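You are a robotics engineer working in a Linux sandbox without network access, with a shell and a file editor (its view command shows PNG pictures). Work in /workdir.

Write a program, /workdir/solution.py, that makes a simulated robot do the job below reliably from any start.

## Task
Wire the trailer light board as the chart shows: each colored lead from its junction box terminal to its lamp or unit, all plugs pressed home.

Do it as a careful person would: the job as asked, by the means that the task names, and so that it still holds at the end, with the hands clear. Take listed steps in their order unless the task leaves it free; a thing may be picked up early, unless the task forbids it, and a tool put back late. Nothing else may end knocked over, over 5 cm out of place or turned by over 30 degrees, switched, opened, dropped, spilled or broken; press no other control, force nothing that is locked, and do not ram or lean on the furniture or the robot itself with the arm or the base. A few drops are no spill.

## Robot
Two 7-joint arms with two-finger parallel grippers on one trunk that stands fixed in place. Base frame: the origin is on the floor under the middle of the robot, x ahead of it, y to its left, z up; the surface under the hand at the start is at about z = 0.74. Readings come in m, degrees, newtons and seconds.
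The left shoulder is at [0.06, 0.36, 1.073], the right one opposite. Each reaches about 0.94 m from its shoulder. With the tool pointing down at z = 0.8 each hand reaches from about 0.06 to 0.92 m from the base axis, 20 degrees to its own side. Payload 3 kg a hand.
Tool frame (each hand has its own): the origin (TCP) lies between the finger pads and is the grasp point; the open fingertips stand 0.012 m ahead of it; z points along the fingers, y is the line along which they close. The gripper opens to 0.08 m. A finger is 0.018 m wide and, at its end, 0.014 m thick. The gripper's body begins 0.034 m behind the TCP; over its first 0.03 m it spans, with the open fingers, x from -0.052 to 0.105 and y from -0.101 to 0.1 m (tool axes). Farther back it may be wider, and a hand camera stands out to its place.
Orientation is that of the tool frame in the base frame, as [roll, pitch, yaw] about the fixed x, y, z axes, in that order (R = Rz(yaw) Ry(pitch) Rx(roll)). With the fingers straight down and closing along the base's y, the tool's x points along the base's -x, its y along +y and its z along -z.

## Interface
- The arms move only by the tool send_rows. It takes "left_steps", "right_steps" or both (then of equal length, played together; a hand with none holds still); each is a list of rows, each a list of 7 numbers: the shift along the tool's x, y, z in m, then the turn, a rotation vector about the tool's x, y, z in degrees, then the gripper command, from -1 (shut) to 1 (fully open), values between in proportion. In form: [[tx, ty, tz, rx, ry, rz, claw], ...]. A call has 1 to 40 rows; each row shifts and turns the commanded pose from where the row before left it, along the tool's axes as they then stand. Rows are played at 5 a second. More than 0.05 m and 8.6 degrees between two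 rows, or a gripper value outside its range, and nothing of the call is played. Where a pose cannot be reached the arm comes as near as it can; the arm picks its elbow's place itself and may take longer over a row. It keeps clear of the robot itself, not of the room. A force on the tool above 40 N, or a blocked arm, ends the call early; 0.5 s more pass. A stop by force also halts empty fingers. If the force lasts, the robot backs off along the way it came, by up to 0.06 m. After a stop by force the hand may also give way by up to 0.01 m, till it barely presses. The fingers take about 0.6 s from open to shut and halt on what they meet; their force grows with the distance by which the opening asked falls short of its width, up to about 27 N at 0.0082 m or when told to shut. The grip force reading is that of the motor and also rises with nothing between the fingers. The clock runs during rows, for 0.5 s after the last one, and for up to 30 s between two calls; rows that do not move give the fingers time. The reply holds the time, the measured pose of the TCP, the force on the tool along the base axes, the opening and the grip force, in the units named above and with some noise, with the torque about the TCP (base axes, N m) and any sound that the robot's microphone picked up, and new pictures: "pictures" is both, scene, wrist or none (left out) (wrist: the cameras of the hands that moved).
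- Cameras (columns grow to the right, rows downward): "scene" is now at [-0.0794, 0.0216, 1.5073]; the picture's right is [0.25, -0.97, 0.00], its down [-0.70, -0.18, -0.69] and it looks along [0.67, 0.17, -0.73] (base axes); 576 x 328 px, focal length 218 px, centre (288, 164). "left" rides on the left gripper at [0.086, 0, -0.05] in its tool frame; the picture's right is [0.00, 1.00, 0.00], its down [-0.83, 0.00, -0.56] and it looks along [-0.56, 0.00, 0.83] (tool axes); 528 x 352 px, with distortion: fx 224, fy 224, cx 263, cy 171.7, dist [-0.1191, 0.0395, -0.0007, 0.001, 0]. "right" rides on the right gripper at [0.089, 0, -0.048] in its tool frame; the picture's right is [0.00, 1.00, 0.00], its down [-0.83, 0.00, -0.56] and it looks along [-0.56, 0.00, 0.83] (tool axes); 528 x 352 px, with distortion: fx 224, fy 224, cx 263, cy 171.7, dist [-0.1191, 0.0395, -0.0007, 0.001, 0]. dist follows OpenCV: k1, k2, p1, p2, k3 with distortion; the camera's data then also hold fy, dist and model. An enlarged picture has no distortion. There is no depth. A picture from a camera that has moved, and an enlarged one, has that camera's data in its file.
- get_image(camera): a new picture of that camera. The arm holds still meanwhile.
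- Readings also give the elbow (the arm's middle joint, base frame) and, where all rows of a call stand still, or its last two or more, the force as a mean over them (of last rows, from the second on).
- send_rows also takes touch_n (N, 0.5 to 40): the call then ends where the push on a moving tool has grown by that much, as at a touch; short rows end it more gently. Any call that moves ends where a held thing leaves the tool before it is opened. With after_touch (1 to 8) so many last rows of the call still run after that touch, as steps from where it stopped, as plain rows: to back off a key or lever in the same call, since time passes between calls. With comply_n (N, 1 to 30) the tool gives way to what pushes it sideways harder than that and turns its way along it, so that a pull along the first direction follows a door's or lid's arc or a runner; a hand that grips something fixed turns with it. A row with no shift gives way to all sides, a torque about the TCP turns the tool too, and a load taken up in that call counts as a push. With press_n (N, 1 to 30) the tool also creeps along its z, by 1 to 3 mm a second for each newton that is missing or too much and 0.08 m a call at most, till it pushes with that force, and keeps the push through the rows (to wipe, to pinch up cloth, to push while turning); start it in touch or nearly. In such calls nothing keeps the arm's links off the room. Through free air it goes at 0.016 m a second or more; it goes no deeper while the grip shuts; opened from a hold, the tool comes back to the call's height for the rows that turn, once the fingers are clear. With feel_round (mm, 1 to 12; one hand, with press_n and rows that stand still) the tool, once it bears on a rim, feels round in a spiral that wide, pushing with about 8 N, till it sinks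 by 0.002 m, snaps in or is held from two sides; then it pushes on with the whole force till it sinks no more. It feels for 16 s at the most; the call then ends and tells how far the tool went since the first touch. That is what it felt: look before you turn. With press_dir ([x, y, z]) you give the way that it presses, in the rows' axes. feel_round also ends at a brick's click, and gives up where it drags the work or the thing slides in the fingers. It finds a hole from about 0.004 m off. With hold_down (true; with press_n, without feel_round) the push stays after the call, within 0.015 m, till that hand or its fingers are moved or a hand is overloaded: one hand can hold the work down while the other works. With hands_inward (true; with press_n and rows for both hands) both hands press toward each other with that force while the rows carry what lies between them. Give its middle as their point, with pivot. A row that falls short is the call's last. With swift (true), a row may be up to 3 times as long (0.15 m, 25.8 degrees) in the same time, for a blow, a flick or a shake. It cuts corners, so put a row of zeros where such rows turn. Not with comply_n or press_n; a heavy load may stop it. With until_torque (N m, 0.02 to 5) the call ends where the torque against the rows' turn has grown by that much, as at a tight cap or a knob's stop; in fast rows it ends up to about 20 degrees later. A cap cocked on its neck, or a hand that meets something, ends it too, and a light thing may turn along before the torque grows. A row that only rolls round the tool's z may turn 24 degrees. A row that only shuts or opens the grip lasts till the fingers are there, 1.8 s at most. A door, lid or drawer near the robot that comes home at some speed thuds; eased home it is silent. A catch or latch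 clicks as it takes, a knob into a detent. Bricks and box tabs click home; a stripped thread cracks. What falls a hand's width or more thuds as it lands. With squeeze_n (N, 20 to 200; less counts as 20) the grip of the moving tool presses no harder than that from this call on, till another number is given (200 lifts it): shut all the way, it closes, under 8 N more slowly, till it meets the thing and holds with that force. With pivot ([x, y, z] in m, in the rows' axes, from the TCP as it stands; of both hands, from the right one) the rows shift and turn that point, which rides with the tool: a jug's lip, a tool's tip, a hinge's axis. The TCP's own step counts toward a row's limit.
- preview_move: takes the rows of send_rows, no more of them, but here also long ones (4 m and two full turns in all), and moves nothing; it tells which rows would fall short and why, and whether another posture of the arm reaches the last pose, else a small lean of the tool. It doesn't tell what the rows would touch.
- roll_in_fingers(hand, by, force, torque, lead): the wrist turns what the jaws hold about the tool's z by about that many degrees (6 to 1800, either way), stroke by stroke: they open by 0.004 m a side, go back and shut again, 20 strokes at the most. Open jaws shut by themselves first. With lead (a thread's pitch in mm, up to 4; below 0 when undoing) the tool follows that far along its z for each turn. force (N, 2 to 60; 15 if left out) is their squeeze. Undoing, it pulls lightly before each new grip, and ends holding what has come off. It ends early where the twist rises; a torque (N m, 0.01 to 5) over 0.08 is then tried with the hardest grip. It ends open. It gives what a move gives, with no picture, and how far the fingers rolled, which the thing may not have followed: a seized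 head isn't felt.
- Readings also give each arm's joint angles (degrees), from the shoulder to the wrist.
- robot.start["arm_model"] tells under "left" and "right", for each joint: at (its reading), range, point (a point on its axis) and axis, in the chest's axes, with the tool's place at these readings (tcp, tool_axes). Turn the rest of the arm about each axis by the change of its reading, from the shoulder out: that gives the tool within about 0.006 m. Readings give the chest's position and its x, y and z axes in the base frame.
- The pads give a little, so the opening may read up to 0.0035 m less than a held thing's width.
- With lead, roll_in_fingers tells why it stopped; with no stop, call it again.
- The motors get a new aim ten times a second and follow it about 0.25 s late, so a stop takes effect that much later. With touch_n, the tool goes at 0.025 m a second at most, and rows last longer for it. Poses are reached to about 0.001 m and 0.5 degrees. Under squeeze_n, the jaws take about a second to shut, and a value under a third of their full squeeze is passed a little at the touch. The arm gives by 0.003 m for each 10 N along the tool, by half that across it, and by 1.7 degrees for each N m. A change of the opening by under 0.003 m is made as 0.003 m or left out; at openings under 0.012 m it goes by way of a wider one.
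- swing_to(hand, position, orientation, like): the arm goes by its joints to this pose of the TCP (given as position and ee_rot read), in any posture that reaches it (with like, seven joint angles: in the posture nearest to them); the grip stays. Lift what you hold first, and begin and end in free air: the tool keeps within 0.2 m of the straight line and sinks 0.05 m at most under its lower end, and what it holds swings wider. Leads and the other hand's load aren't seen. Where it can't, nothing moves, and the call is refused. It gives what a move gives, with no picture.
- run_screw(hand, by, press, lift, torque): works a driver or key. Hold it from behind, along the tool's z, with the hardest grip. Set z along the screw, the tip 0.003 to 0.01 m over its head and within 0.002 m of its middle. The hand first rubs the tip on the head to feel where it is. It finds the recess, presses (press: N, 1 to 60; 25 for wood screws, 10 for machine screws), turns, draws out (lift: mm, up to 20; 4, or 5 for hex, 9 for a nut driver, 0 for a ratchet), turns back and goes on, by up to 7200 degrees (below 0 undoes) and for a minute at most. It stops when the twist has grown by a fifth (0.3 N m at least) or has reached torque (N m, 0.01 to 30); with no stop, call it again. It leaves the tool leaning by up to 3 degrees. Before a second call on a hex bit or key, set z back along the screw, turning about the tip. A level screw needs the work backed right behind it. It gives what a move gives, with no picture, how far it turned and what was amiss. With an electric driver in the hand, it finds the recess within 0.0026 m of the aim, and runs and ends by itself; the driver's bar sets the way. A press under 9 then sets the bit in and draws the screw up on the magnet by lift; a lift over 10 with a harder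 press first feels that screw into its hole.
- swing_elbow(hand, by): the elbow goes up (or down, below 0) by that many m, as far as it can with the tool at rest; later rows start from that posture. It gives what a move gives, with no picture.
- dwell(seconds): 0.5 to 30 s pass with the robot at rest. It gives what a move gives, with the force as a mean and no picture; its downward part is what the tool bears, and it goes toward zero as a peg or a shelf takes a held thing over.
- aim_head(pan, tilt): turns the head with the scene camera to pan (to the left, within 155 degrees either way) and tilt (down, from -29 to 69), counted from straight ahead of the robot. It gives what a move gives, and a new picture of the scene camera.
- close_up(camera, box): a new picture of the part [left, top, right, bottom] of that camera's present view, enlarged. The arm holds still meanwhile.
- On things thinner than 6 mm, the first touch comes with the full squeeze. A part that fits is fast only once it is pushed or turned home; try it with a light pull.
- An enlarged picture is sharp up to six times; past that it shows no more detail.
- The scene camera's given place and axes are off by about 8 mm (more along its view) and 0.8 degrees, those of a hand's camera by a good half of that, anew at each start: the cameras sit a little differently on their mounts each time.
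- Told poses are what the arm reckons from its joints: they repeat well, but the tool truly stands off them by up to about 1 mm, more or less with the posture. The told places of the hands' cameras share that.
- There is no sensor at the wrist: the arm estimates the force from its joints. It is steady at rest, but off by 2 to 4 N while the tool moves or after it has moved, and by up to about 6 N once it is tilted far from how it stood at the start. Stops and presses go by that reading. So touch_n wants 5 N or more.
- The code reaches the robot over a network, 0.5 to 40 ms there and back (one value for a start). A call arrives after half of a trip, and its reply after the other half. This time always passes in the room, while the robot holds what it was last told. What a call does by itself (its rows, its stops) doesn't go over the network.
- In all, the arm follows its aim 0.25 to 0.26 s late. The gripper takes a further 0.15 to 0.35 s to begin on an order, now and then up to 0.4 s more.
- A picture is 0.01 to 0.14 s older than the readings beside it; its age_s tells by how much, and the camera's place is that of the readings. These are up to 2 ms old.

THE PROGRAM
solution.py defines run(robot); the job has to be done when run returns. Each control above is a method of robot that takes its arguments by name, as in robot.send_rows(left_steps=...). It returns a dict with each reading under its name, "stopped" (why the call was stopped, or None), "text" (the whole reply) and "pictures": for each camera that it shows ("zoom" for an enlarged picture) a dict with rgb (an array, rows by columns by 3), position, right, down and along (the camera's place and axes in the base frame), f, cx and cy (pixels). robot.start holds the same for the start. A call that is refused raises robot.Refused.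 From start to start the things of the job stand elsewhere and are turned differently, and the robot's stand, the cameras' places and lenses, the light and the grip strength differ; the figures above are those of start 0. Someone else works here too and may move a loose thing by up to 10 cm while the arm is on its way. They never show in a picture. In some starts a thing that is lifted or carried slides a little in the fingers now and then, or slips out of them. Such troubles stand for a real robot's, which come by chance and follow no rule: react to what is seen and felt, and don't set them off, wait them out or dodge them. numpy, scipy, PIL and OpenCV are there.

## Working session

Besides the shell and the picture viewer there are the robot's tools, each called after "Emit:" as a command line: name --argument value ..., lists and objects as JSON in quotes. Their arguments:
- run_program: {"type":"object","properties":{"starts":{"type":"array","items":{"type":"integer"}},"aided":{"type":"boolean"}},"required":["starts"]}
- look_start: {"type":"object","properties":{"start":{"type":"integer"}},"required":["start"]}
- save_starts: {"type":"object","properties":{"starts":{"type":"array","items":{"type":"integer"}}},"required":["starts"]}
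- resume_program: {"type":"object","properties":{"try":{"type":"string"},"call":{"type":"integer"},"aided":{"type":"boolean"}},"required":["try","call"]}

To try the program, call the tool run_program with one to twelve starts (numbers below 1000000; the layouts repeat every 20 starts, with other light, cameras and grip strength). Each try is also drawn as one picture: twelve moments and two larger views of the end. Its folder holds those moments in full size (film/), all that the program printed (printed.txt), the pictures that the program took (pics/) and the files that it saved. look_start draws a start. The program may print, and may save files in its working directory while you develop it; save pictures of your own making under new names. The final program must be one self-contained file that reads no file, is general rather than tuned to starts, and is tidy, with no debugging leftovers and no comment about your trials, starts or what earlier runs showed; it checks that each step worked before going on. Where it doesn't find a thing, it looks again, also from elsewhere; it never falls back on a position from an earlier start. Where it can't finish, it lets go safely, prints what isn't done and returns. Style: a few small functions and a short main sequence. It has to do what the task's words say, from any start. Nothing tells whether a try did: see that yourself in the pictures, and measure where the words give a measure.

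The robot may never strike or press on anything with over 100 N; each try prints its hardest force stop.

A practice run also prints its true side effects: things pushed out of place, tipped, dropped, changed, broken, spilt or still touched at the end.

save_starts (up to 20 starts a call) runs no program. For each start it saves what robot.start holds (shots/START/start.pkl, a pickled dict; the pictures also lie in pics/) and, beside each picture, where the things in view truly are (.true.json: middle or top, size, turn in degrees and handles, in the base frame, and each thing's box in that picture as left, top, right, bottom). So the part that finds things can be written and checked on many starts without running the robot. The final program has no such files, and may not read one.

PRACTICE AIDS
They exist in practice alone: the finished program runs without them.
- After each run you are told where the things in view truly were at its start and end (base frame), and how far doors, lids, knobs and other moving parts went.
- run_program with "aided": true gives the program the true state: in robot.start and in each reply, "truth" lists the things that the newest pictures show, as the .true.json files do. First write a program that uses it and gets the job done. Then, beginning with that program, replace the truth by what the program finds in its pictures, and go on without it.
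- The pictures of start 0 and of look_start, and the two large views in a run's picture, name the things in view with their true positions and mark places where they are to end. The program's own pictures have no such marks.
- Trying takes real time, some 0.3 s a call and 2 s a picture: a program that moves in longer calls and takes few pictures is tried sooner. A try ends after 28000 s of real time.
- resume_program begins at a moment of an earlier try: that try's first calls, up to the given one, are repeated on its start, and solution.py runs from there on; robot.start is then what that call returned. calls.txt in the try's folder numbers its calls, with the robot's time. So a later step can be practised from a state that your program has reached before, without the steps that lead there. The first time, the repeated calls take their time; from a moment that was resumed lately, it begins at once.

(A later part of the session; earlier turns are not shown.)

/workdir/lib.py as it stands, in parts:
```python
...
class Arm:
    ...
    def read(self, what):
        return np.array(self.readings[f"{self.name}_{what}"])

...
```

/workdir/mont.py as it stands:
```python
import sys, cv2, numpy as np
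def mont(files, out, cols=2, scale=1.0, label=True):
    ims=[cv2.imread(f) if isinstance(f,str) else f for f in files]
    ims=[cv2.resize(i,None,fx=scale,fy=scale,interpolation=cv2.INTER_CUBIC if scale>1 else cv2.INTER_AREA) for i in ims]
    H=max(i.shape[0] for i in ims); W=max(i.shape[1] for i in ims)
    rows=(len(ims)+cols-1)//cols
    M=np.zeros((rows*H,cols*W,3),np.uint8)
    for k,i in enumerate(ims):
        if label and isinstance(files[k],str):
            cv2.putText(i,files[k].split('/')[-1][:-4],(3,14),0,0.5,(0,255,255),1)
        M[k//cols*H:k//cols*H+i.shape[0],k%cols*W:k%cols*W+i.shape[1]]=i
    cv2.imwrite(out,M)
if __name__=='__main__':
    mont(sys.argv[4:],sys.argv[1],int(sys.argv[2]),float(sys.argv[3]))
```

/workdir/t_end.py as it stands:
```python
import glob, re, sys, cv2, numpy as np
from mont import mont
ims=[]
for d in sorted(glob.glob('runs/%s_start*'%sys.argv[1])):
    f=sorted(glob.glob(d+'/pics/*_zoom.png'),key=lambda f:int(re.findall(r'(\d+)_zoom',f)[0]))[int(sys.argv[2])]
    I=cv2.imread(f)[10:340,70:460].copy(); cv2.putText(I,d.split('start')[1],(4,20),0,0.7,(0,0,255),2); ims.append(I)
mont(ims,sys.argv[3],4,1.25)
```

View /workdir/view/a.png

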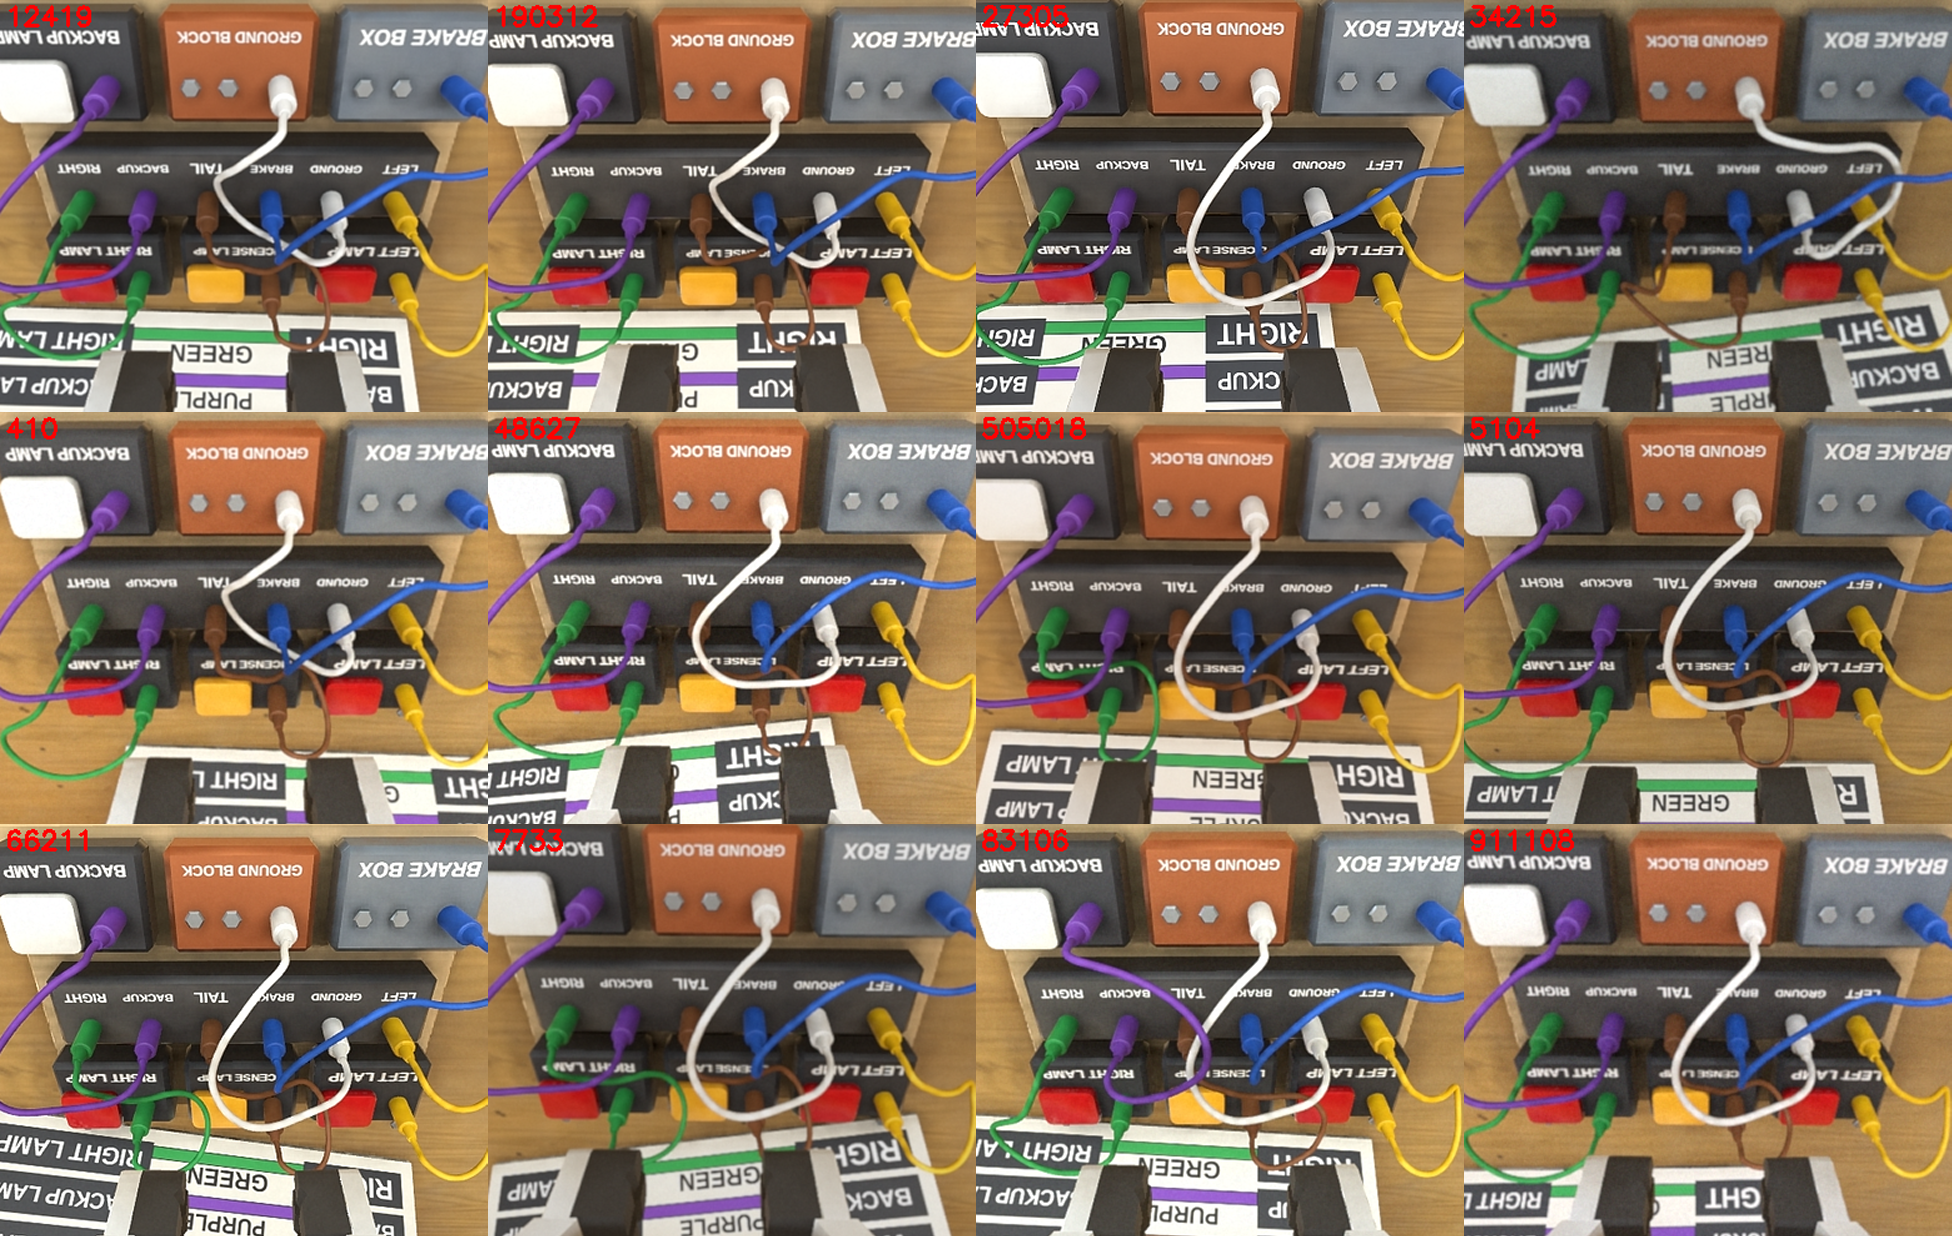

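Emit:
run_program --starts '[73120,9841,256002,41763,680429,15514,3296,827357,59935,444448,20879,770706]'

```text
start 73120: the program ran to its end; ended at 1369 s after 682 calls; force stops 0; side effects: none; picture: runs/028_start73120/film.png
truly, at the start (base frame, m): yellow lead middle [0.65, -0.147, 0.743]; yellow plug middle [0.653, -0.017, 0.747], turned 2.0 degrees; yellow plug middle [0.647, -0.278, 0.747], turned 175.0 degrees; white lead middle [0.493, 0.504, 0.743]; white plug middle [0.486, 0.635, 0.747], turned 4.0 degrees; white plug middle [0.499, 0.374, 0.747], turned -178.0 degrees; blue lead middle [0.525, -0.095, 0.743]; blue plug middle [0.496, 0.033, 0.747], turned 16.0 degrees; blue plug middle [0.555, -0.222, 0.747], turned -169.0 degrees; brown lead middle [0.733, 0.503, 0.743]; brown plug middle [0.732, 0.634, 0.747], turned 1.0 degrees; brown plug middle [0.734, 0.372, 0.747], turned 180.0 degrees; purple lead middle [0.739, -0.164, 0.743]; purple plug middle [0.762, -0.035, 0.747], turned -7.0 degrees; purple plug middle [0.717, -0.293, 0.747], turned 167.0 degrees; green lead middle [0.632, 0.559, 0.743]
truly, at the end (base frame, m): yellow lead middle [0.702, 0.324, 0.83]; yellow plug middle [0.73, 0.304, 0.797], turned 127.0 degrees; yellow plug middle [0.655, 0.286, 0.797], turned 174.0 degrees; white lead middle [0.631, 0.198, 0.849]; white plug middle [0.576, 0.204, 0.797], turned 1.0 degrees; white plug middle [0.655, 0.243, 0.797], turned -171.0 degrees; blue lead middle [0.612, 0.255, 0.841]; blue plug middle [0.575, 0.304, 0.797], turned 115.0 degrees; blue plug middle [0.655, 0.201, 0.797], turned 170.0 degrees; brown lead middle [0.698, 0.21, 0.826]; brown plug middle [0.73, 0.204, 0.797], turned 132.0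 degrees; brown plug middle [0.655, 0.16, 0.797], turned -173.0 degrees; purple lead middle [0.625, 0.081, 0.849]; purple plug middle [0.575, 0.104, 0.797], turned -17.0 degrees; purple plug middle [0.655, 0.117, 0.797], turned 177.0 degrees; green lead middle [0.7, 0.118, 0.819]

start 9841: the program ran to its end; ended at 1228 s after 607 calls; force stops 0; side effects: none; picture: runs/028_start9841/film.png
truly, at the start (base frame, m): yellow lead middle [0.515, -0.341, 0.743]; yellow plug middle [0.525, -0.211, 0.747], turned -2.0 degrees; yellow plug middle [0.504, -0.472, 0.747], turned 172.0 degrees; white lead middle [0.562, 0.306, 0.743]; white plug middle [0.547, 0.436, 0.747], turned 7.0 degrees; white plug middle [0.576, 0.176, 0.747], turned -174.0 degrees; blue lead middle [0.56, -0.357, 0.743]; blue plug middle [0.568, -0.227, 0.747], turned 0.0 degrees; blue plug middle [0.552, -0.488, 0.747], turned 174.0 degrees; brown lead middle [0.766, 0.251, 0.743]; brown plug middle [0.72, 0.373, 0.747], turned 21.0 degrees; brown plug middle [0.81, 0.128, 0.747], turned -161.0 degrees; purple lead middle [0.78, -0.379, 0.743]; purple plug middle [0.752, -0.251, 0.747], turned 15.0 degrees; purple plug middle [0.808, -0.506, 0.747], turned -171.0 degrees; green lead middle [0.637, 0.354, 0.743]
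truly, at the end (base frame, m): yellow lead middle [0.702, 0.125, 0.83]; yellow plug middle [0.729, 0.104, 0.797], turned 114.0 degrees; yellow plug middle [0.655, 0.086, 0.797], turned 180.0 degrees; white lead middle [0.614, 0.056, 0.836]; white plug middle [0.655, 0.042, 0.797], turned 10.0 degrees; white plug middle [0.576, 0.005, 0.797], turned -178.0 degrees; blue lead middle [0.61, 0.054, 0.846]; blue plug middle [0.575, 0.104, 0.797], turned 116.0 degrees; blue plug middle [0.655, 0.001, 0.798], turned 174.0 degrees; brown lead middle [0.708, -0.045, 0.833]; brown plug middle [0.654, -0.041, 0.797], turned 4.0 degrees; brown plug middle [0.73, 0.004, 0.798], turned 62.0 degrees; purple lead middle [0.618, -0.06, 0.847]; purple plug middle [0.575, -0.095, 0.797], turned -5.0 degrees; purple plug middle [0.655, -0.083, 0.796], turned -172.0 degrees; green lead middle [0.71, -0.139, 0.836]

start 256002: the program ran to its end; ended at 1357 s after 671 calls; force stops 0; side effects: none; picture: runs/028_start256002/film.png
truly, at the start (base frame, m): yellow lead middle [0.695, -0.332, 0.743]; yellow plug middle [0.693, -0.201, 0.747], turned 4.0 degrees; yellow plug middle [0.696, -0.463, 0.747], turned 177.0 degrees; white lead middle [0.614, 0.376, 0.743]; white plug middle [0.61, 0.507, 0.747], turned 2.0 degrees; white plug middle [0.617, 0.245, 0.747], turned -179.0 degrees; blue lead middle [0.546, -0.272, 0.743]; blue plug middle [0.51, -0.146, 0.747], turned 19.0 degrees; blue plug middle [0.582, -0.398, 0.747], turned -166.0 degrees; brown lead middle [0.783, 0.403, 0.743]; brown plug middle [0.809, 0.531, 0.747], turned -11.0 degrees; brown plug middle [0.757, 0.274, 0.747], turned 168.0 degrees; purple lead middle [0.756, -0.321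, 0.743]; purple plug middle [0.728, -0.193, 0.747], turned 15.0 degrees; purple plug middle [0.785, -0.449, 0.747], turned -171.0 degrees; green lead middle [0.557, 0.384, 0.743]
truly, at the end (base frame, m): yellow lead middle [0.752, 0.175, 0.83]; yellow plug middle [0.779, 0.154, 0.798], turned 117.0 degrees; yellow plug middle [0.705, 0.136, 0.797], turned 178.0 degrees; white lead middle [0.677, 0.049, 0.851]; white plug middle [0.625, 0.054, 0.796], turned -89.0 degrees; white plug middle [0.705, 0.093, 0.796], turned -94.0 degrees; blue lead middle [0.663, 0.105, 0.841]; blue plug middle [0.625, 0.154, 0.797], turned 123.0 degrees; blue plug middle [0.705, 0.051, 0.798], turned 175.0 degrees; brown lead middle [0.75, 0.06, 0.824]; brown plug middle [0.779, 0.054, 0.797], turned 148.0 degrees; brown plug middle [0.705, 0.01, 0.796], turned -175.0 degrees; purple lead middle [0.678, -0.068, 0.849]; purple plug middle [0.626, -0.046, 0.797], turned -11.0 degrees; purple plug middle [0.705, -0.033, 0.797], turned 178.0 degrees; green lead middle [0.761, -0.089, 0.838]

start 41763: the program ran to its end; ended at 1166 s after 561 calls; force stops 0; side effects: none; picture: runs/028_start41763/film.png
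truly, at the start (base frame, m): yellow lead middle [0.65, -0.32, 0.743]; yellow plug middle [0.653, -0.189, 0.747], turned 2.0 degrees; yellow plug middle [0.646, -0.45, 0.747], turned 175.0 degrees; white lead middle [0.544, 0.348, 0.743]; white plug middle [0.592, 0.469, 0.747], turned -21.0 degrees; white plug middle [0.494, 0.226, 0.747], turned 157.0 degrees; blue lead middle [0.508, -0.325, 0.743]; blue plug middle [0.477, -0.199, 0.747], turned 17.0 degrees; blue plug middle [0.54, -0.452, 0.747], turned -169.0 degrees; brown lead middle [0.72, 0.405, 0.743]; brown plug middle [0.708, 0.535, 0.747], turned 6.0 degrees; brown plug middle [0.731, 0.274, 0.747], turned -176.0 degrees; purple lead middle [0.697, -0.318, 0.743]; purple plug middle [0.71, -0.188, 0.747], turned -3.0 degrees; purple plug middle [0.685, -0.448, 0.747], turned 171.0 degrees; green lead middle [0.64, 0.398, 0.743]
truly, at the end (base frame, m): yellow lead middle [0.702, 0.175, 0.828]; yellow plug middle [0.729, 0.154, 0.797], turned 119.0 degrees; yellow plug middle [0.655, 0.136, 0.797], turned 177.0 degrees; white lead middle [0.614, 0.104, 0.838]; white plug middle [0.655, 0.092, 0.797], turned 9.0 degrees; white plug middle [0.575, 0.054, 0.796], turned -179.0 degrees; blue lead middle [0.613, 0.105, 0.84]; blue plug middle [0.576, 0.154, 0.797], turned 116.0 degrees; blue plug middle [0.655, 0.051, 0.797], turned 172.0 degrees; brown lead middle [0.709, 0.004, 0.833]; brown plug middle [0.655, 0.009, 0.797], turned 7.0 degrees; brown plug middle [0.73, 0.054, 0.797], turned 47.0 degrees; purple lead middle [0.628, -0.068, 0.849]; purple plug middle [0.576, -0.046, 0.796], turned -10.0 degrees; purple plug middle [0.655, -0.033, 0.797], turned 175.0 degrees; green lead middle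 [0.709, -0.089, 0.845]

start 680429: the program ran to its end; ended at 1263 s after 625 calls; force stops 0; side effects: none; picture: runs/028_start680429/film.png
truly, at the start (base frame, m): yellow lead middle [0.641, -0.195, 0.743]; yellow plug middle [0.647, -0.064, 0.747], turned 1.0 degrees; yellow plug middle [0.636, -0.326, 0.747], turned 174.0 degrees; white lead middle [0.5, 0.356, 0.743]; white plug middle [0.53, 0.483, 0.747], turned -13.0 degrees; white plug middle [0.47, 0.228, 0.747], turned 166.0 degrees; blue lead middle [0.495, -0.084, 0.743]; blue plug middle [0.487, 0.046, 0.747], turned 7.0 degrees; blue plug middle [0.504, -0.215, 0.747], turned -179.0 degrees; brown lead middle [0.763, 0.472, 0.743]; brown plug middle [0.796, 0.598, 0.747], turned -14.0 degrees; brown plug middle [0.728, 0.346, 0.747], turned 164.0 degrees; purple lead middle [0.726, -0.198, 0.743]; purple plug middle [0.716, -0.068, 0.747], turned 7.0 degrees; purple plug middle [0.736, -0.329, 0.747], turned -179.0 degrees; green lead middle [0.566, 0.498, 0.743]
truly, at the end (base frame, m): yellow lead middle [0.702, 0.274, 0.83]; yellow plug middle [0.73, 0.254, 0.796], turned 126.0 degrees; yellow plug middle [0.655, 0.236, 0.797], turned 172.0 degrees; white lead middle [0.633, 0.144, 0.834]; white plug middle [0.576, 0.154, 0.796], turned 1.0 degrees; white plug middle [0.655, 0.193, 0.797], turned -175.0 degrees; blue lead middle [0.613, 0.204, 0.838]; blue plug middle [0.576, 0.254, 0.796], turned 118.0 degrees; blue plug middle [0.655, 0.151, 0.796], turned 175.0 degrees; brown lead middle [0.699, 0.161, 0.836]; brown plug middle [0.655, 0.11, 0.796], turned -8.0 degrees; brown plug middle [0.73, 0.154, 0.796], turned -43.0 degrees; purple lead middle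 [0.627, 0.031, 0.849]; purple plug middle [0.576, 0.054, 0.797], turned -13.0 degrees; purple plug middle [0.655, 0.067, 0.798], turned 173.0 degrees; green lead middle [0.711, 0.011, 0.839]

start 15514: the program ran to its end; ended at 1160 s after 568 calls; force stops 0; side effects: none; picture: runs/028_start15514/film.png
truly, at the start (base frame, m): yellow lead middle [0.63, -0.394, 0.743]; yellow plug middle [0.633, -0.263, 0.747], turned 2.0 degrees; yellow plug middle [0.627, -0.524, 0.747], turned 175.0 degrees; white lead middle [0.475, 0.298, 0.743]; white plug middle [0.443, 0.17, 0.747], turned 166.0 degrees; blue lead middle [0.531, -0.317, 0.743]; blue plug middle [0.475, -0.199, 0.747], turned 28.0 degrees; blue plug middle [0.586, -0.436, 0.747], turned -157.0 degrees; brown lead middle [0.743, 0.246, 0.743]; brown plug middle [0.688, 0.364, 0.747], turned 21.0 degrees; brown plug middle [0.798, 0.127, 0.747], turned -156.0 degrees; purple lead middle [0.699, -0.392, 0.743]; purple plug middle [0.683, -0.262, 0.747], turned 10.0 degrees; purple plug middle [0.716, -0.522, 0.747], turned -176.0 degrees; green lead middle [0.69, 0.316, 0.743]; green plug middle [0.731, 0.44, 0.747], turned -16.0 degrees
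truly, at the end (base frame, m): yellow lead middle [0.704, 0.124, 0.828]; yellow plug middle [0.731, 0.104, 0.797], turned 123.0 degrees; yellow plug middle [0.655, 0.086, 0.796], turned 179.0 degrees; white lead middle [0.614, 0.053, 0.826]; white plug middle [0.655, 0.043, 0.797], turned 9.0 degrees; white plug middle [0.576, 0.004, 0.798], turned 178.0 degrees; blue lead middle [0.614, 0.057, 0.842]; blue plug middle [0.576, 0.105, 0.797], turned 131.0 degrees; blue plug middle [0.655, 0.002, 0.798], turned 176.0 degrees; brown lead middle [0.71, -0.046, 0.832]; brown plug middle [0.655, -0.041, 0.797], turned 8.0 degrees; brown plug middle [0.73, 0.004, 0.798], turned 51.0 degrees; purple lead middle [0.628, -0.118, 0.848]; purple plug middle [0.576, -0.096, 0.796], turned -11.0 degrees; purple plug middle [0.655, -0.083, 0.797], turned 177.0 degrees; green lead middle [0.711, -0.14, 0.843]

start 3296: the program ran to its end; ended at 1302 s after 639 calls; force stops 0; side effects: none; picture: runs/028_start3296/film.png
truly, at the start (base frame, m): yellow lead middle [0.692, -0.294, 0.743]; yellow plug middle [0.692, -0.164, 0.747], turned 3.0 degrees; yellow plug middle [0.693, -0.425, 0.747], turned 177.0 degrees; white lead middle [0.559, 0.27, 0.743]; white plug middle [0.615, 0.387, 0.747], turned -25.0 degrees; white plug middle [0.502, 0.152, 0.747], turned 154.0 degrees; blue lead middle [0.513, -0.175, 0.743]; blue plug middle [0.527, -0.045, 0.747], turned -2.0 degrees; blue plug middle [0.501, -0.305, 0.747], turned 172.0 degrees; brown lead middle [0.796, 0.374, 0.743]; brown plug middle [0.795, 0.504, 0.747], turned 1.0 degrees; brown plug middle [0.798, 0.243, 0.747], turned 180.0 degrees; purple lead middle [0.812, -0.268, 0.743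]; purple plug middle [0.865, -0.149, 0.747], turned -21.0 degrees; purple plug middle [0.759, -0.388, 0.747], turned 153.0 degrees; green lead middle [0.725, 0.398, 0.743]
truly, at the end (base frame, m): yellow lead middle [0.752, 0.174, 0.829]; yellow plug middle [0.78, 0.154, 0.796], turned 118.0 degrees; yellow plug middle [0.705, 0.135, 0.797], turned 179.0 degrees; white lead middle [0.682, 0.043, 0.833]; white plug middle [0.626, 0.054, 0.797], turned 0.0 degrees; white plug middle [0.705, 0.092, 0.798], turned -173.0 degrees; blue lead middle [0.663, 0.104, 0.841]; blue plug middle [0.626, 0.154, 0.797], turned 124.0 degrees; blue plug middle [0.705, 0.051, 0.797], turned 176.0 degrees; brown lead middle [0.748, 0.059, 0.825]; brown plug middle [0.78, 0.054, 0.797], turned 141.0 degrees; brown plug middle [0.705, 0.009, 0.797], turned -169.0 degrees; purple lead middle [0.676, -0.07, 0.848]; purple plug middle [0.625, -0.046, 0.798], turned -16.0 degrees; purple plug middle [0.705, -0.033, 0.797], turned 173.0 degrees; green lead middle [0.761, -0.089, 0.838]

start 827357: the program ran to its end; ended at 1364 s after 672 calls; force stops 0; side effects: none; picture: runs/028_start827357/film.png
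truly, at the start (base frame, m): yellow lead middle [0.737, -0.236, 0.743]; yellow plug middle [0.74, -0.106, 0.747], turned 2.0 degrees; yellow plug middle [0.734, -0.367, 0.747], turned 175.0 degrees; white lead middle [0.614, 0.473, 0.743]; white plug middle [0.66, 0.595, 0.747], turned -20.0 degrees; white plug middle [0.568, 0.35, 0.747], turned 158.0 degrees; blue lead middle [0.666, -0.225, 0.743]; blue plug middle [0.686, -0.096, 0.747], turned -6.0 degrees; blue plug middle [0.646, -0.355, 0.747], turned 169.0 degrees; brown lead middle [0.815, 0.494, 0.743]; brown plug middle [0.792, 0.623, 0.747], turned 11.0 degrees; brown plug middle [0.838, 0.365, 0.747], turned -171.0 degrees; purple lead middle [0.844, -0.212, 0.743]; purple plug middle [0.846, -0.081, 0.747], turned 2.0 degrees; purple plug middle [0.842, -0.343, 0.747], turned 176.0 degrees; green lead middle [0.718, 0.5, 0.743]
truly, at the end (base frame, m): yellow lead middle [0.802, 0.274, 0.83]; yellow plug middle [0.83, 0.254, 0.797], turned 115.0 degrees; yellow plug middle [0.755, 0.236, 0.797], turned 180.0 degrees; white lead middle [0.73, 0.148, 0.851]; white plug middle [0.676, 0.154, 0.797], turned -19.0 degrees; white plug middle [0.755, 0.193, 0.796], turned -170.0 degrees; blue lead middle [0.714, 0.208, 0.842]; blue plug middle [0.676, 0.255, 0.796], turned 122.0 degrees; blue plug middle [0.755, 0.151, 0.797], turned 175.0 degrees; brown lead middle [0.801, 0.16, 0.823]; brown plug middle [0.83, 0.154, 0.797], turned 136.0 degrees; brown plug middle [0.755, 0.11, 0.797], turned -170.0 degrees; purple lead middle [0.726, 0.032, 0.849]; purple plug middle [0.676, 0.054, 0.796], turned -14.0 degrees; purple plug middle [0.755, 0.067, 0.798], turned -177.0 degrees; green lead middle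 [0.798, 0.068, 0.821]

start 59935: the program ran to its end; ended at 1154 s after 568 calls; force stops 0; side effects: none; picture: runs/028_start59935/film.png
truly, at the start (base frame, m): yellow lead middle [0.516, -0.308, 0.743]; yellow plug middle [0.503, -0.178, 0.747], turned 9.0 degrees; yellow plug middle [0.529, -0.438, 0.747], turned -178.0 degrees; white lead middle [0.485, 0.301, 0.743]; white plug middle [0.513, 0.428, 0.747], turned -12.0 degrees; white plug middle [0.456, 0.173, 0.747], turned 167.0 degrees; blue lead middle [0.492, -0.23, 0.744]; blue plug middle [0.466, -0.102, 0.747], turned 12.0 degrees; blue plug middle [0.515, -0.358, 0.747], turned -159.0 degrees; brown lead middle [0.729, 0.397, 0.743]; brown plug middle [0.711, 0.526, 0.747], turned 9.0 degrees; brown plug middle [0.747, 0.267, 0.747], turned -173.0 degrees; purple lead middle [0.698, -0.305, 0.743]; purple plug middle [0.695, -0.174, 0.747], turned 4.0 degrees; purple plug middle [0.702, -0.435, 0.747], turned 178.0 degrees; green lead middle [0.603, 0.412, 0.743]
truly, at the end (base frame, m): yellow lead middle [0.702, 0.175, 0.828]; yellow plug middle [0.729, 0.154, 0.796], turned 122.0 degrees; yellow plug middle [0.655, 0.136, 0.797], turned 174.0 degrees; white lead middle [0.613, 0.104, 0.827]; white plug middle [0.655, 0.093, 0.797], turned 10.0 degrees; white plug middle [0.576, 0.054, 0.796], turned -179.0 degrees; blue lead middle [0.614, 0.107, 0.842]; blue plug middle [0.576, 0.155, 0.797], turned 121.0 degrees; blue plug middle [0.655, 0.052, 0.797], turned 171.0 degrees; brown lead middle [0.709, 0.005, 0.832]; brown plug middle [0.655, 0.009, 0.797], turned 8.0 degrees; brown plug middle [0.73, 0.054, 0.798], turned 46.0 degrees; purple lead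 middle [0.628, -0.067, 0.849]; purple plug middle [0.576, -0.045, 0.796], turned -2.0 degrees; purple plug middle [0.655, -0.032, 0.797], turned 173.0 degrees; green lead middle [0.711, -0.09, 0.838]

start 444448: the program ran to its end; ended at 1300 s after 643 calls; force stops 0; side effects: none; picture: runs/028_start444448/film.png
truly, at the start (base frame, m): yellow lead middle [0.686, -0.285, 0.743]; yellow plug middle [0.729, -0.161, 0.747], turned -16.0 degrees; yellow plug middle [0.644, -0.409, 0.747], turned 158.0 degrees; white lead middle [0.555, 0.445, 0.743]; white plug middle [0.541, 0.575, 0.747], turned 6.0 degrees; white plug middle [0.568, 0.314, 0.747], turned -175.0 degrees; blue lead middle [0.495, -0.21, 0.743]; blue plug middle [0.532, -0.335, 0.747], turned -166.0 degrees; brown lead middle [0.683, 0.425, 0.743]; brown plug middle [0.679, 0.556, 0.747], turned 2.0 degrees; brown plug middle [0.686, 0.294, 0.747], turned -179.0 degrees; purple lead middle [0.787, -0.269, 0.743]; purple plug middle [0.81, -0.14, 0.747], turned -7.0 degrees; purple plug middle [0.764, -0.398, 0.747], turned 166.0 degrees; green lead middle [0.617, 0.429, 0.743]; green plug middle [0.585, 0.555, 0.747], turned 15.0 degrees
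truly, at the end (base frame, m): yellow lead middle [0.702, 0.224, 0.831]; yellow plug middle [0.73, 0.204, 0.798], turned 118.0 degrees; yellow plug middle [0.655, 0.185, 0.798], turned -180.0 degrees; white lead middle [0.632, 0.098, 0.849]; white plug middle [0.576, 0.104, 0.797], turned 14.0 degrees; white plug middle [0.655, 0.143, 0.798], turned -174.0 degrees; blue lead middle [0.612, 0.154, 0.839]; blue plug middle [0.655, 0.101, 0.797], turned 175.0 degrees; brown lead middle [0.7, 0.11, 0.824]; brown plug middle [0.73, 0.104, 0.796], turned 150.0 degrees; brown plug middle [0.655, 0.06, 0.798], turned -172.0 degrees; purple lead middle [0.626, -0.019, 0.848]; purple plug middle [0.575, 0.004, 0.797], turned -14.0 degrees; purple plug middle [0.655, 0.017, 0.797], turned 175.0 degrees; green lead middle [0.71, -0.038, 0.843]; green plug middle [0.655, -0.025, 0.796], turned 9.0 degrees

start 20879: the program ran to its end; ended at 1280 s after 639 calls; force stops 0; side effects: none; picture: runs/028_start20879/film.png
truly, at the start (base frame, m): yellow lead middle [0.546, -0.246, 0.743]; yellow plug middle [0.562, -0.116, 0.747], turned -4.0 degrees; yellow plug middle [0.531, -0.375, 0.747], turned 170.0 degrees; white lead middle [0.49, 0.425, 0.743]; white plug middle [0.453, 0.55, 0.747], turned 17.0 degrees; white plug middle [0.527, 0.299, 0.747], turned -164.0 degrees; blue lead middle [0.592, -0.265, 0.743]; blue plug middle [0.599, -0.135, 0.747], turned 0.0 degrees; blue plug middle [0.586, -0.396, 0.747], turned 175.0 degrees; brown lead middle [0.783, 0.427, 0.743]; brown plug middle [0.796, 0.557, 0.747], turned -5.0 degrees; brown plug middle [0.77, 0.297, 0.747], turned 173.0 degrees; purple lead middle [0.712, -0.264, 0.743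]; purple plug middle [0.687, -0.136, 0.747], turned 14.0 degrees; purple plug middle [0.738, -0.392, 0.747], turned -172.0 degrees; green lead middle [0.702, 0.43, 0.743]
truly, at the end (base frame, m): yellow lead middle [0.702, 0.224, 0.827]; yellow plug middle [0.73, 0.204, 0.797], turned 128.0 degrees; yellow plug middle [0.655, 0.185, 0.797], turned 177.0 degrees; white lead middle [0.632, 0.097, 0.821]; white plug middle [0.576, 0.104, 0.797], turned 3.0 degrees; white plug middle [0.655, 0.143, 0.796], turned -170.0 degrees; blue lead middle [0.611, 0.155, 0.845]; blue plug middle [0.575, 0.204, 0.797], turned 126.0 degrees; blue plug middle [0.655, 0.102, 0.797], turned 177.0 degrees; brown lead middle [0.702, 0.106, 0.82]; brown plug middle [0.73, 0.104, 0.798], turned 151.0 degrees; brown plug middle [0.655, 0.06, 0.796], turned -175.0 degrees; purple lead middle [0.629, -0.019, 0.847]; purple plug middle [0.576, 0.004, 0.797], turned -9.0 degrees; purple plug middle [0.655, 0.017, 0.797], turned 177.0 degrees; green lead middle [0.711, -0.038, 0.839]

start 770706: the program ran to its end; ended at 1535 s after 784 calls; force stops 0; side effects: none; picture: runs/028_start770706/film.png
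truly, at the start (base frame, m): yellow lead middle [0.696, -0.308, 0.743]; yellow plug middle [0.693, -0.177, 0.747], turned 4.0 degrees; yellow plug middle [0.7, -0.439, 0.747], turned 178.0 degrees; white lead middle [0.562, 0.377, 0.743]; white plug middle [0.535, 0.505, 0.747], turned 12.0 degrees; white plug middle [0.588, 0.249, 0.747], turned -169.0 degrees; blue lead middle [0.557, -0.198, 0.743]; blue plug middle [0.499, -0.081, 0.747], turned 30.0 degrees; blue plug middle [0.615, -0.315, 0.747], turned -156.0 degrees; brown lead middle [0.785, 0.389, 0.743]; brown plug middle [0.804, 0.518, 0.747], turned -8.0 degrees; brown plug middle [0.765, 0.259, 0.747], turned 171.0 degrees; purple lead middle [0.813, -0.306, 0.743]; purple plug middle [0.77, -0.182, 0.747], turned 22.0 degrees; purple plug middle [0.856, -0.429, 0.747], turned -164.0 degrees; green lead middle [0.677, 0.413, 0.743]
truly, at the end (base frame, m): yellow lead middle [0.752, 0.174, 0.828]; yellow plug middle [0.78, 0.154, 0.796], turned 131.0 degrees; yellow plug middle [0.705, 0.136, 0.797], turned 177.0 degrees; white lead middle [0.679, 0.049, 0.854]; white plug middle [0.626, 0.054, 0.797], turned -5.0 degrees; white plug middle [0.705, 0.093, 0.798], turned -176.0 degrees; blue lead middle [0.664, 0.106, 0.84]; blue plug middle [0.626, 0.155, 0.796], turned 123.0 degrees; blue plug middle [0.705, 0.051, 0.797], turned 176.0 degrees; brown lead middle [0.759, 0.054, 0.817]; brown plug middle [0.78, 0.054, 0.797], turned 149.0 degrees; brown plug middle [0.706, 0.01, 0.797], turned -176.0 degrees; purple lead middle [0.668, -0.008, 0.843]; purple plug middle [0.705, -0.033, 0.796], turned -90.0 degrees; purple plug middle [0.626, -0.046, 0.798], turned -77.0 degrees; green lead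 middle [0.761, -0.088, 0.834]
```

```bash
cd /workdir; cmp solution.py old/final_027.py && echo same; for d in runs/028_*; do echo "$d printed=[$(cat $d/printed.txt)]"; done; python3 t_end.py 028 -3 view/a.png
```

```text
same
runs/028_start15514 printed=[]
runs/028_start20879 printed=[]
runs/028_start256002 printed=[]
runs/028_start3296 printed=[]
runs/028_start41763 printed=[]
runs/028_start444448 printed=[]
runs/028_start59935 printed=[]
runs/028_start680429 printed=[]
runs/028_start73120 printed=[]
runs/028_start770706 printed=[]
runs/028_start827357 printed=[]
runs/028_start9841 printed=[]
```

View /workdir/view/a.png

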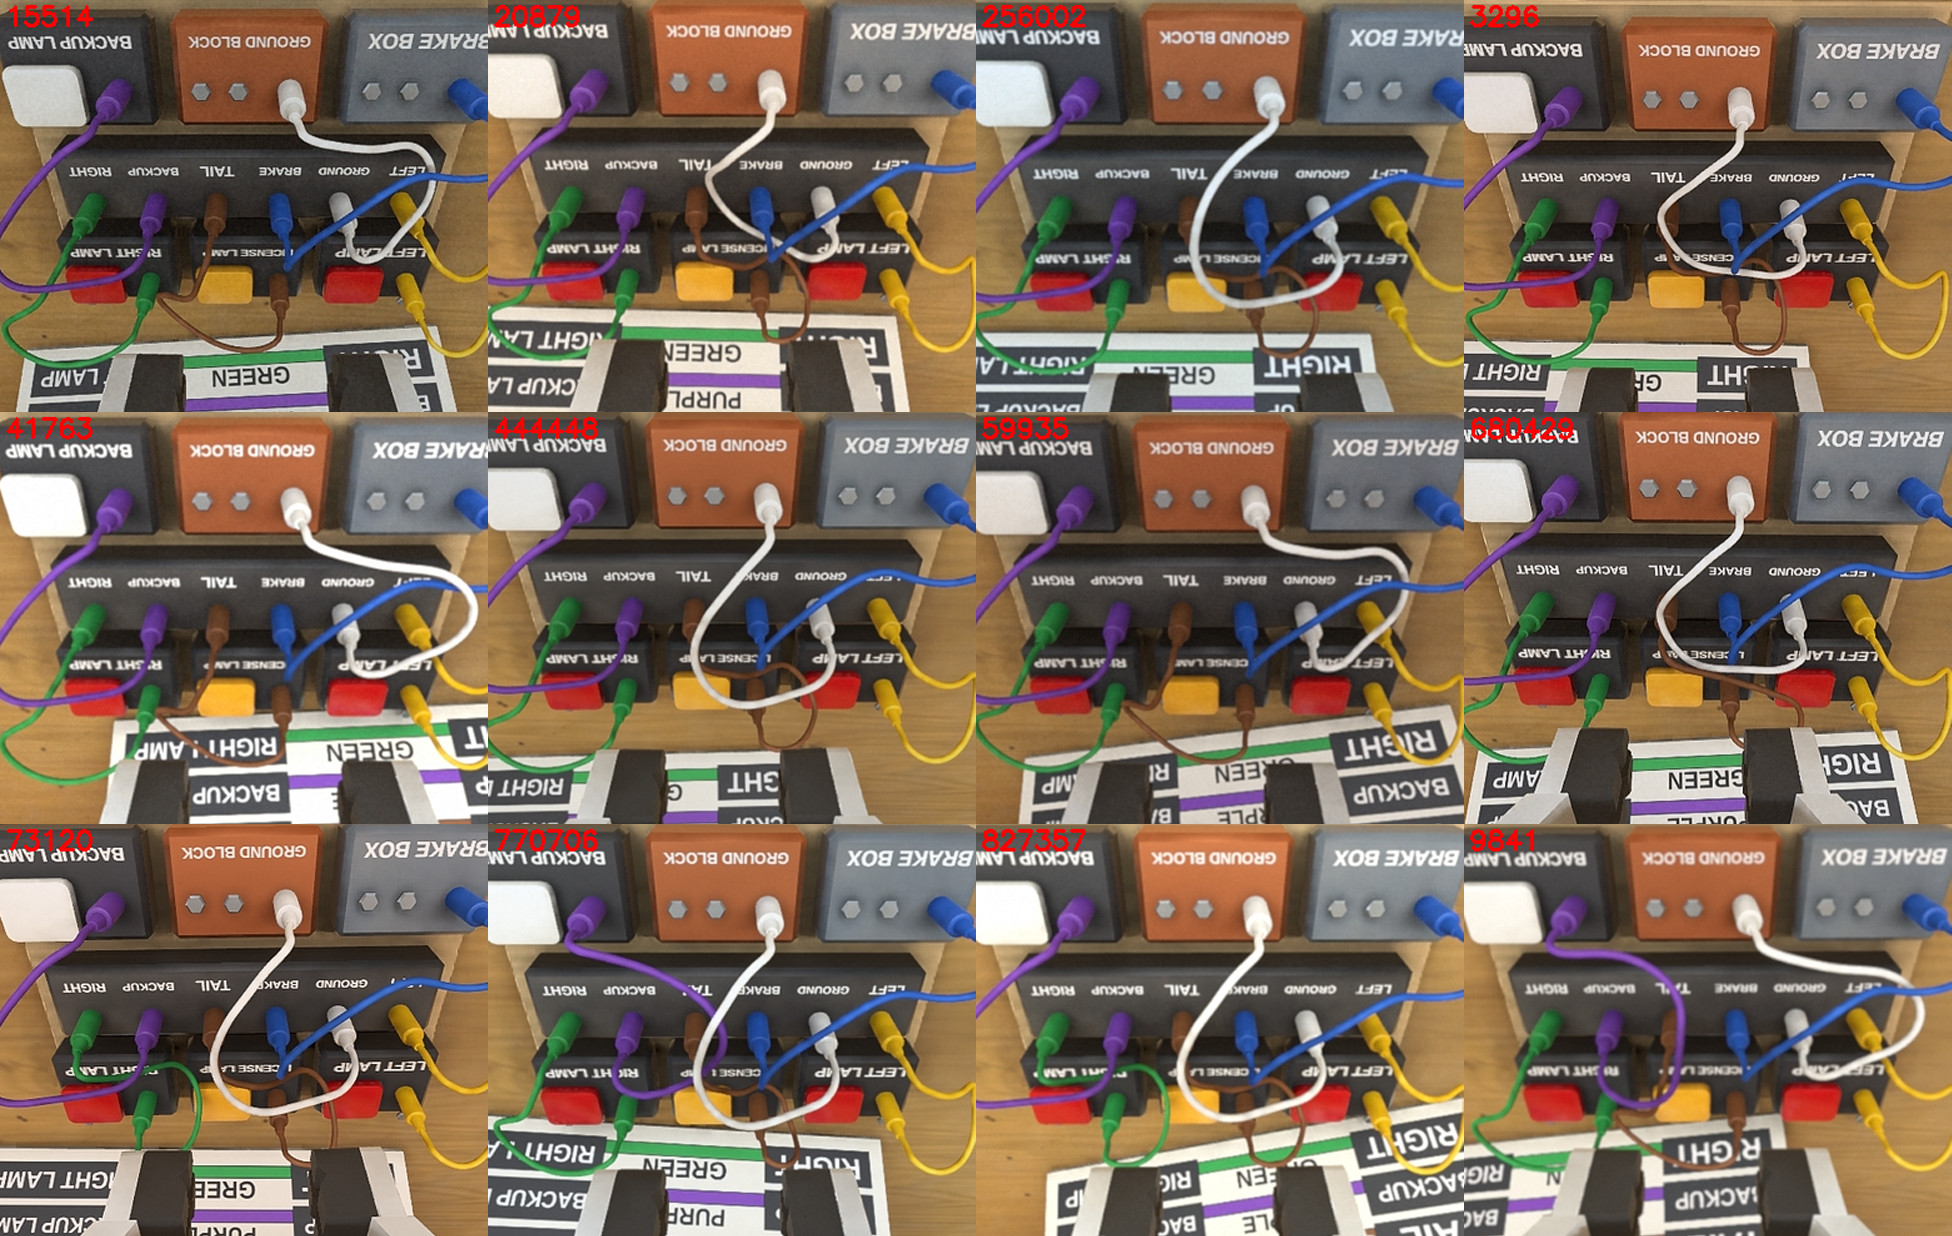

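View /workdir/runs/028_start770706/film.png

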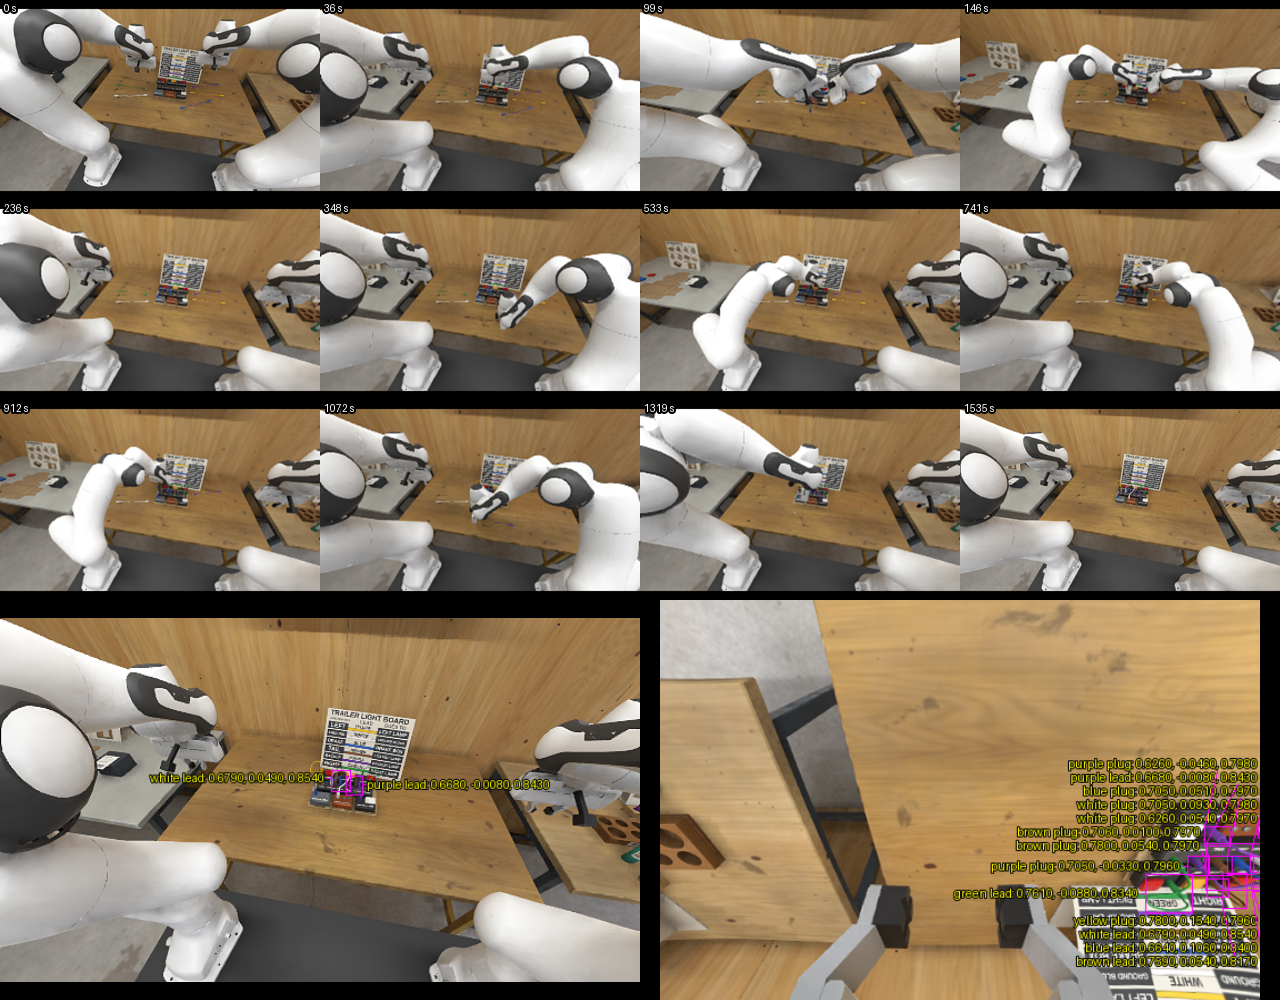

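```bash
cd /workdir; cat > t_press.py <<'EOF'
import glob, numpy as np
for d in sorted(glob.glob('runs/02[578]_start*')):
    L=[l.split() for l in open(d+'/calls.txt') if l[0].isdigit()]
    t=np.array([float(l[1]) for l in L]); dt=np.diff(t,prepend=0)
    runs=[];n=0
    for l,x,tt in zip(L,dt,t):
        if l[3]=='send_rows' and 0.95<x<1.3: n+=1
        else:
            if n>=4: runs.append(int(tt))
            n=0
    print(d[5:],len(runs),runs if len(runs)!=12 else '', open(d+'/printed.txt').read().split()[-3:-2])
EOF
python3 t_press.py
```

```text
025_start120 12  ['++++++++++++']
025_start121 12  ['++++++++++++']
025_start122 12  ['++++++++++++']
025_start123 13 [150, 201, 332, 383, 516, 573, 703, 753, 882, 931, 1062, 1083, 1132] ['++++++++++-++']
025_start127 12  ['++++++++++++']
025_start128 12  ['++++++++++++']
025_start129 12  ['++++++++++++']
025_start134 12  ['++++++++++++']
025_start135 12  ['++++++++++++']
025_start136 12  ['++++++++++++']
025_start137 12  ['++++++++++++']
025_start139 15 [146, 199, 334, 384, 518, 574, 777, 831, 1031, 1043, 1057, 1073, 1124, 1253, 1304] ['++++++++---++++']
027_start12419 12  []
027_start190312 12  []
027_start27305 12  []
027_start34215 12  []
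027_start410 12  []
027_start48627 13 [147, 199, 402, 459, 665, 712, 917, 966, 1092, 1109, 1156, 1286, 1339] []
027_start505018 12  []
027_start5104 12  []
027_start66211 12  []
027_start7733 12  []
027_start83106 12  []
027_start911108 12  []
028_start15514 12  []
028_start20879 12  []
028_start256002 12  []
028_start3296 12  []
028_start41763 12  []
028_start444448 13 [155, 204, 408, 424, 471, 601, 652, 783, 833, 964, 1018, 1210, 1265] []
028_start59935 12  []
028_start680429 13 [148, 199, 328, 375, 501, 517, 564, 692, 745, 936, 989, 1185, 1230] []
028_start73120 14 [147, 199, 409, 459, 656, 667, 683, 734, 862, 912, 1039, 1092, 1283, 1336] []
028_start770706 16 [154, 205, 417, 475, 502, 518, 544, 561, 697, 746, 875, 926, 1197, 1252, 1445, 1502] []
028_start827357 12  []
028_start9841 12  []
```

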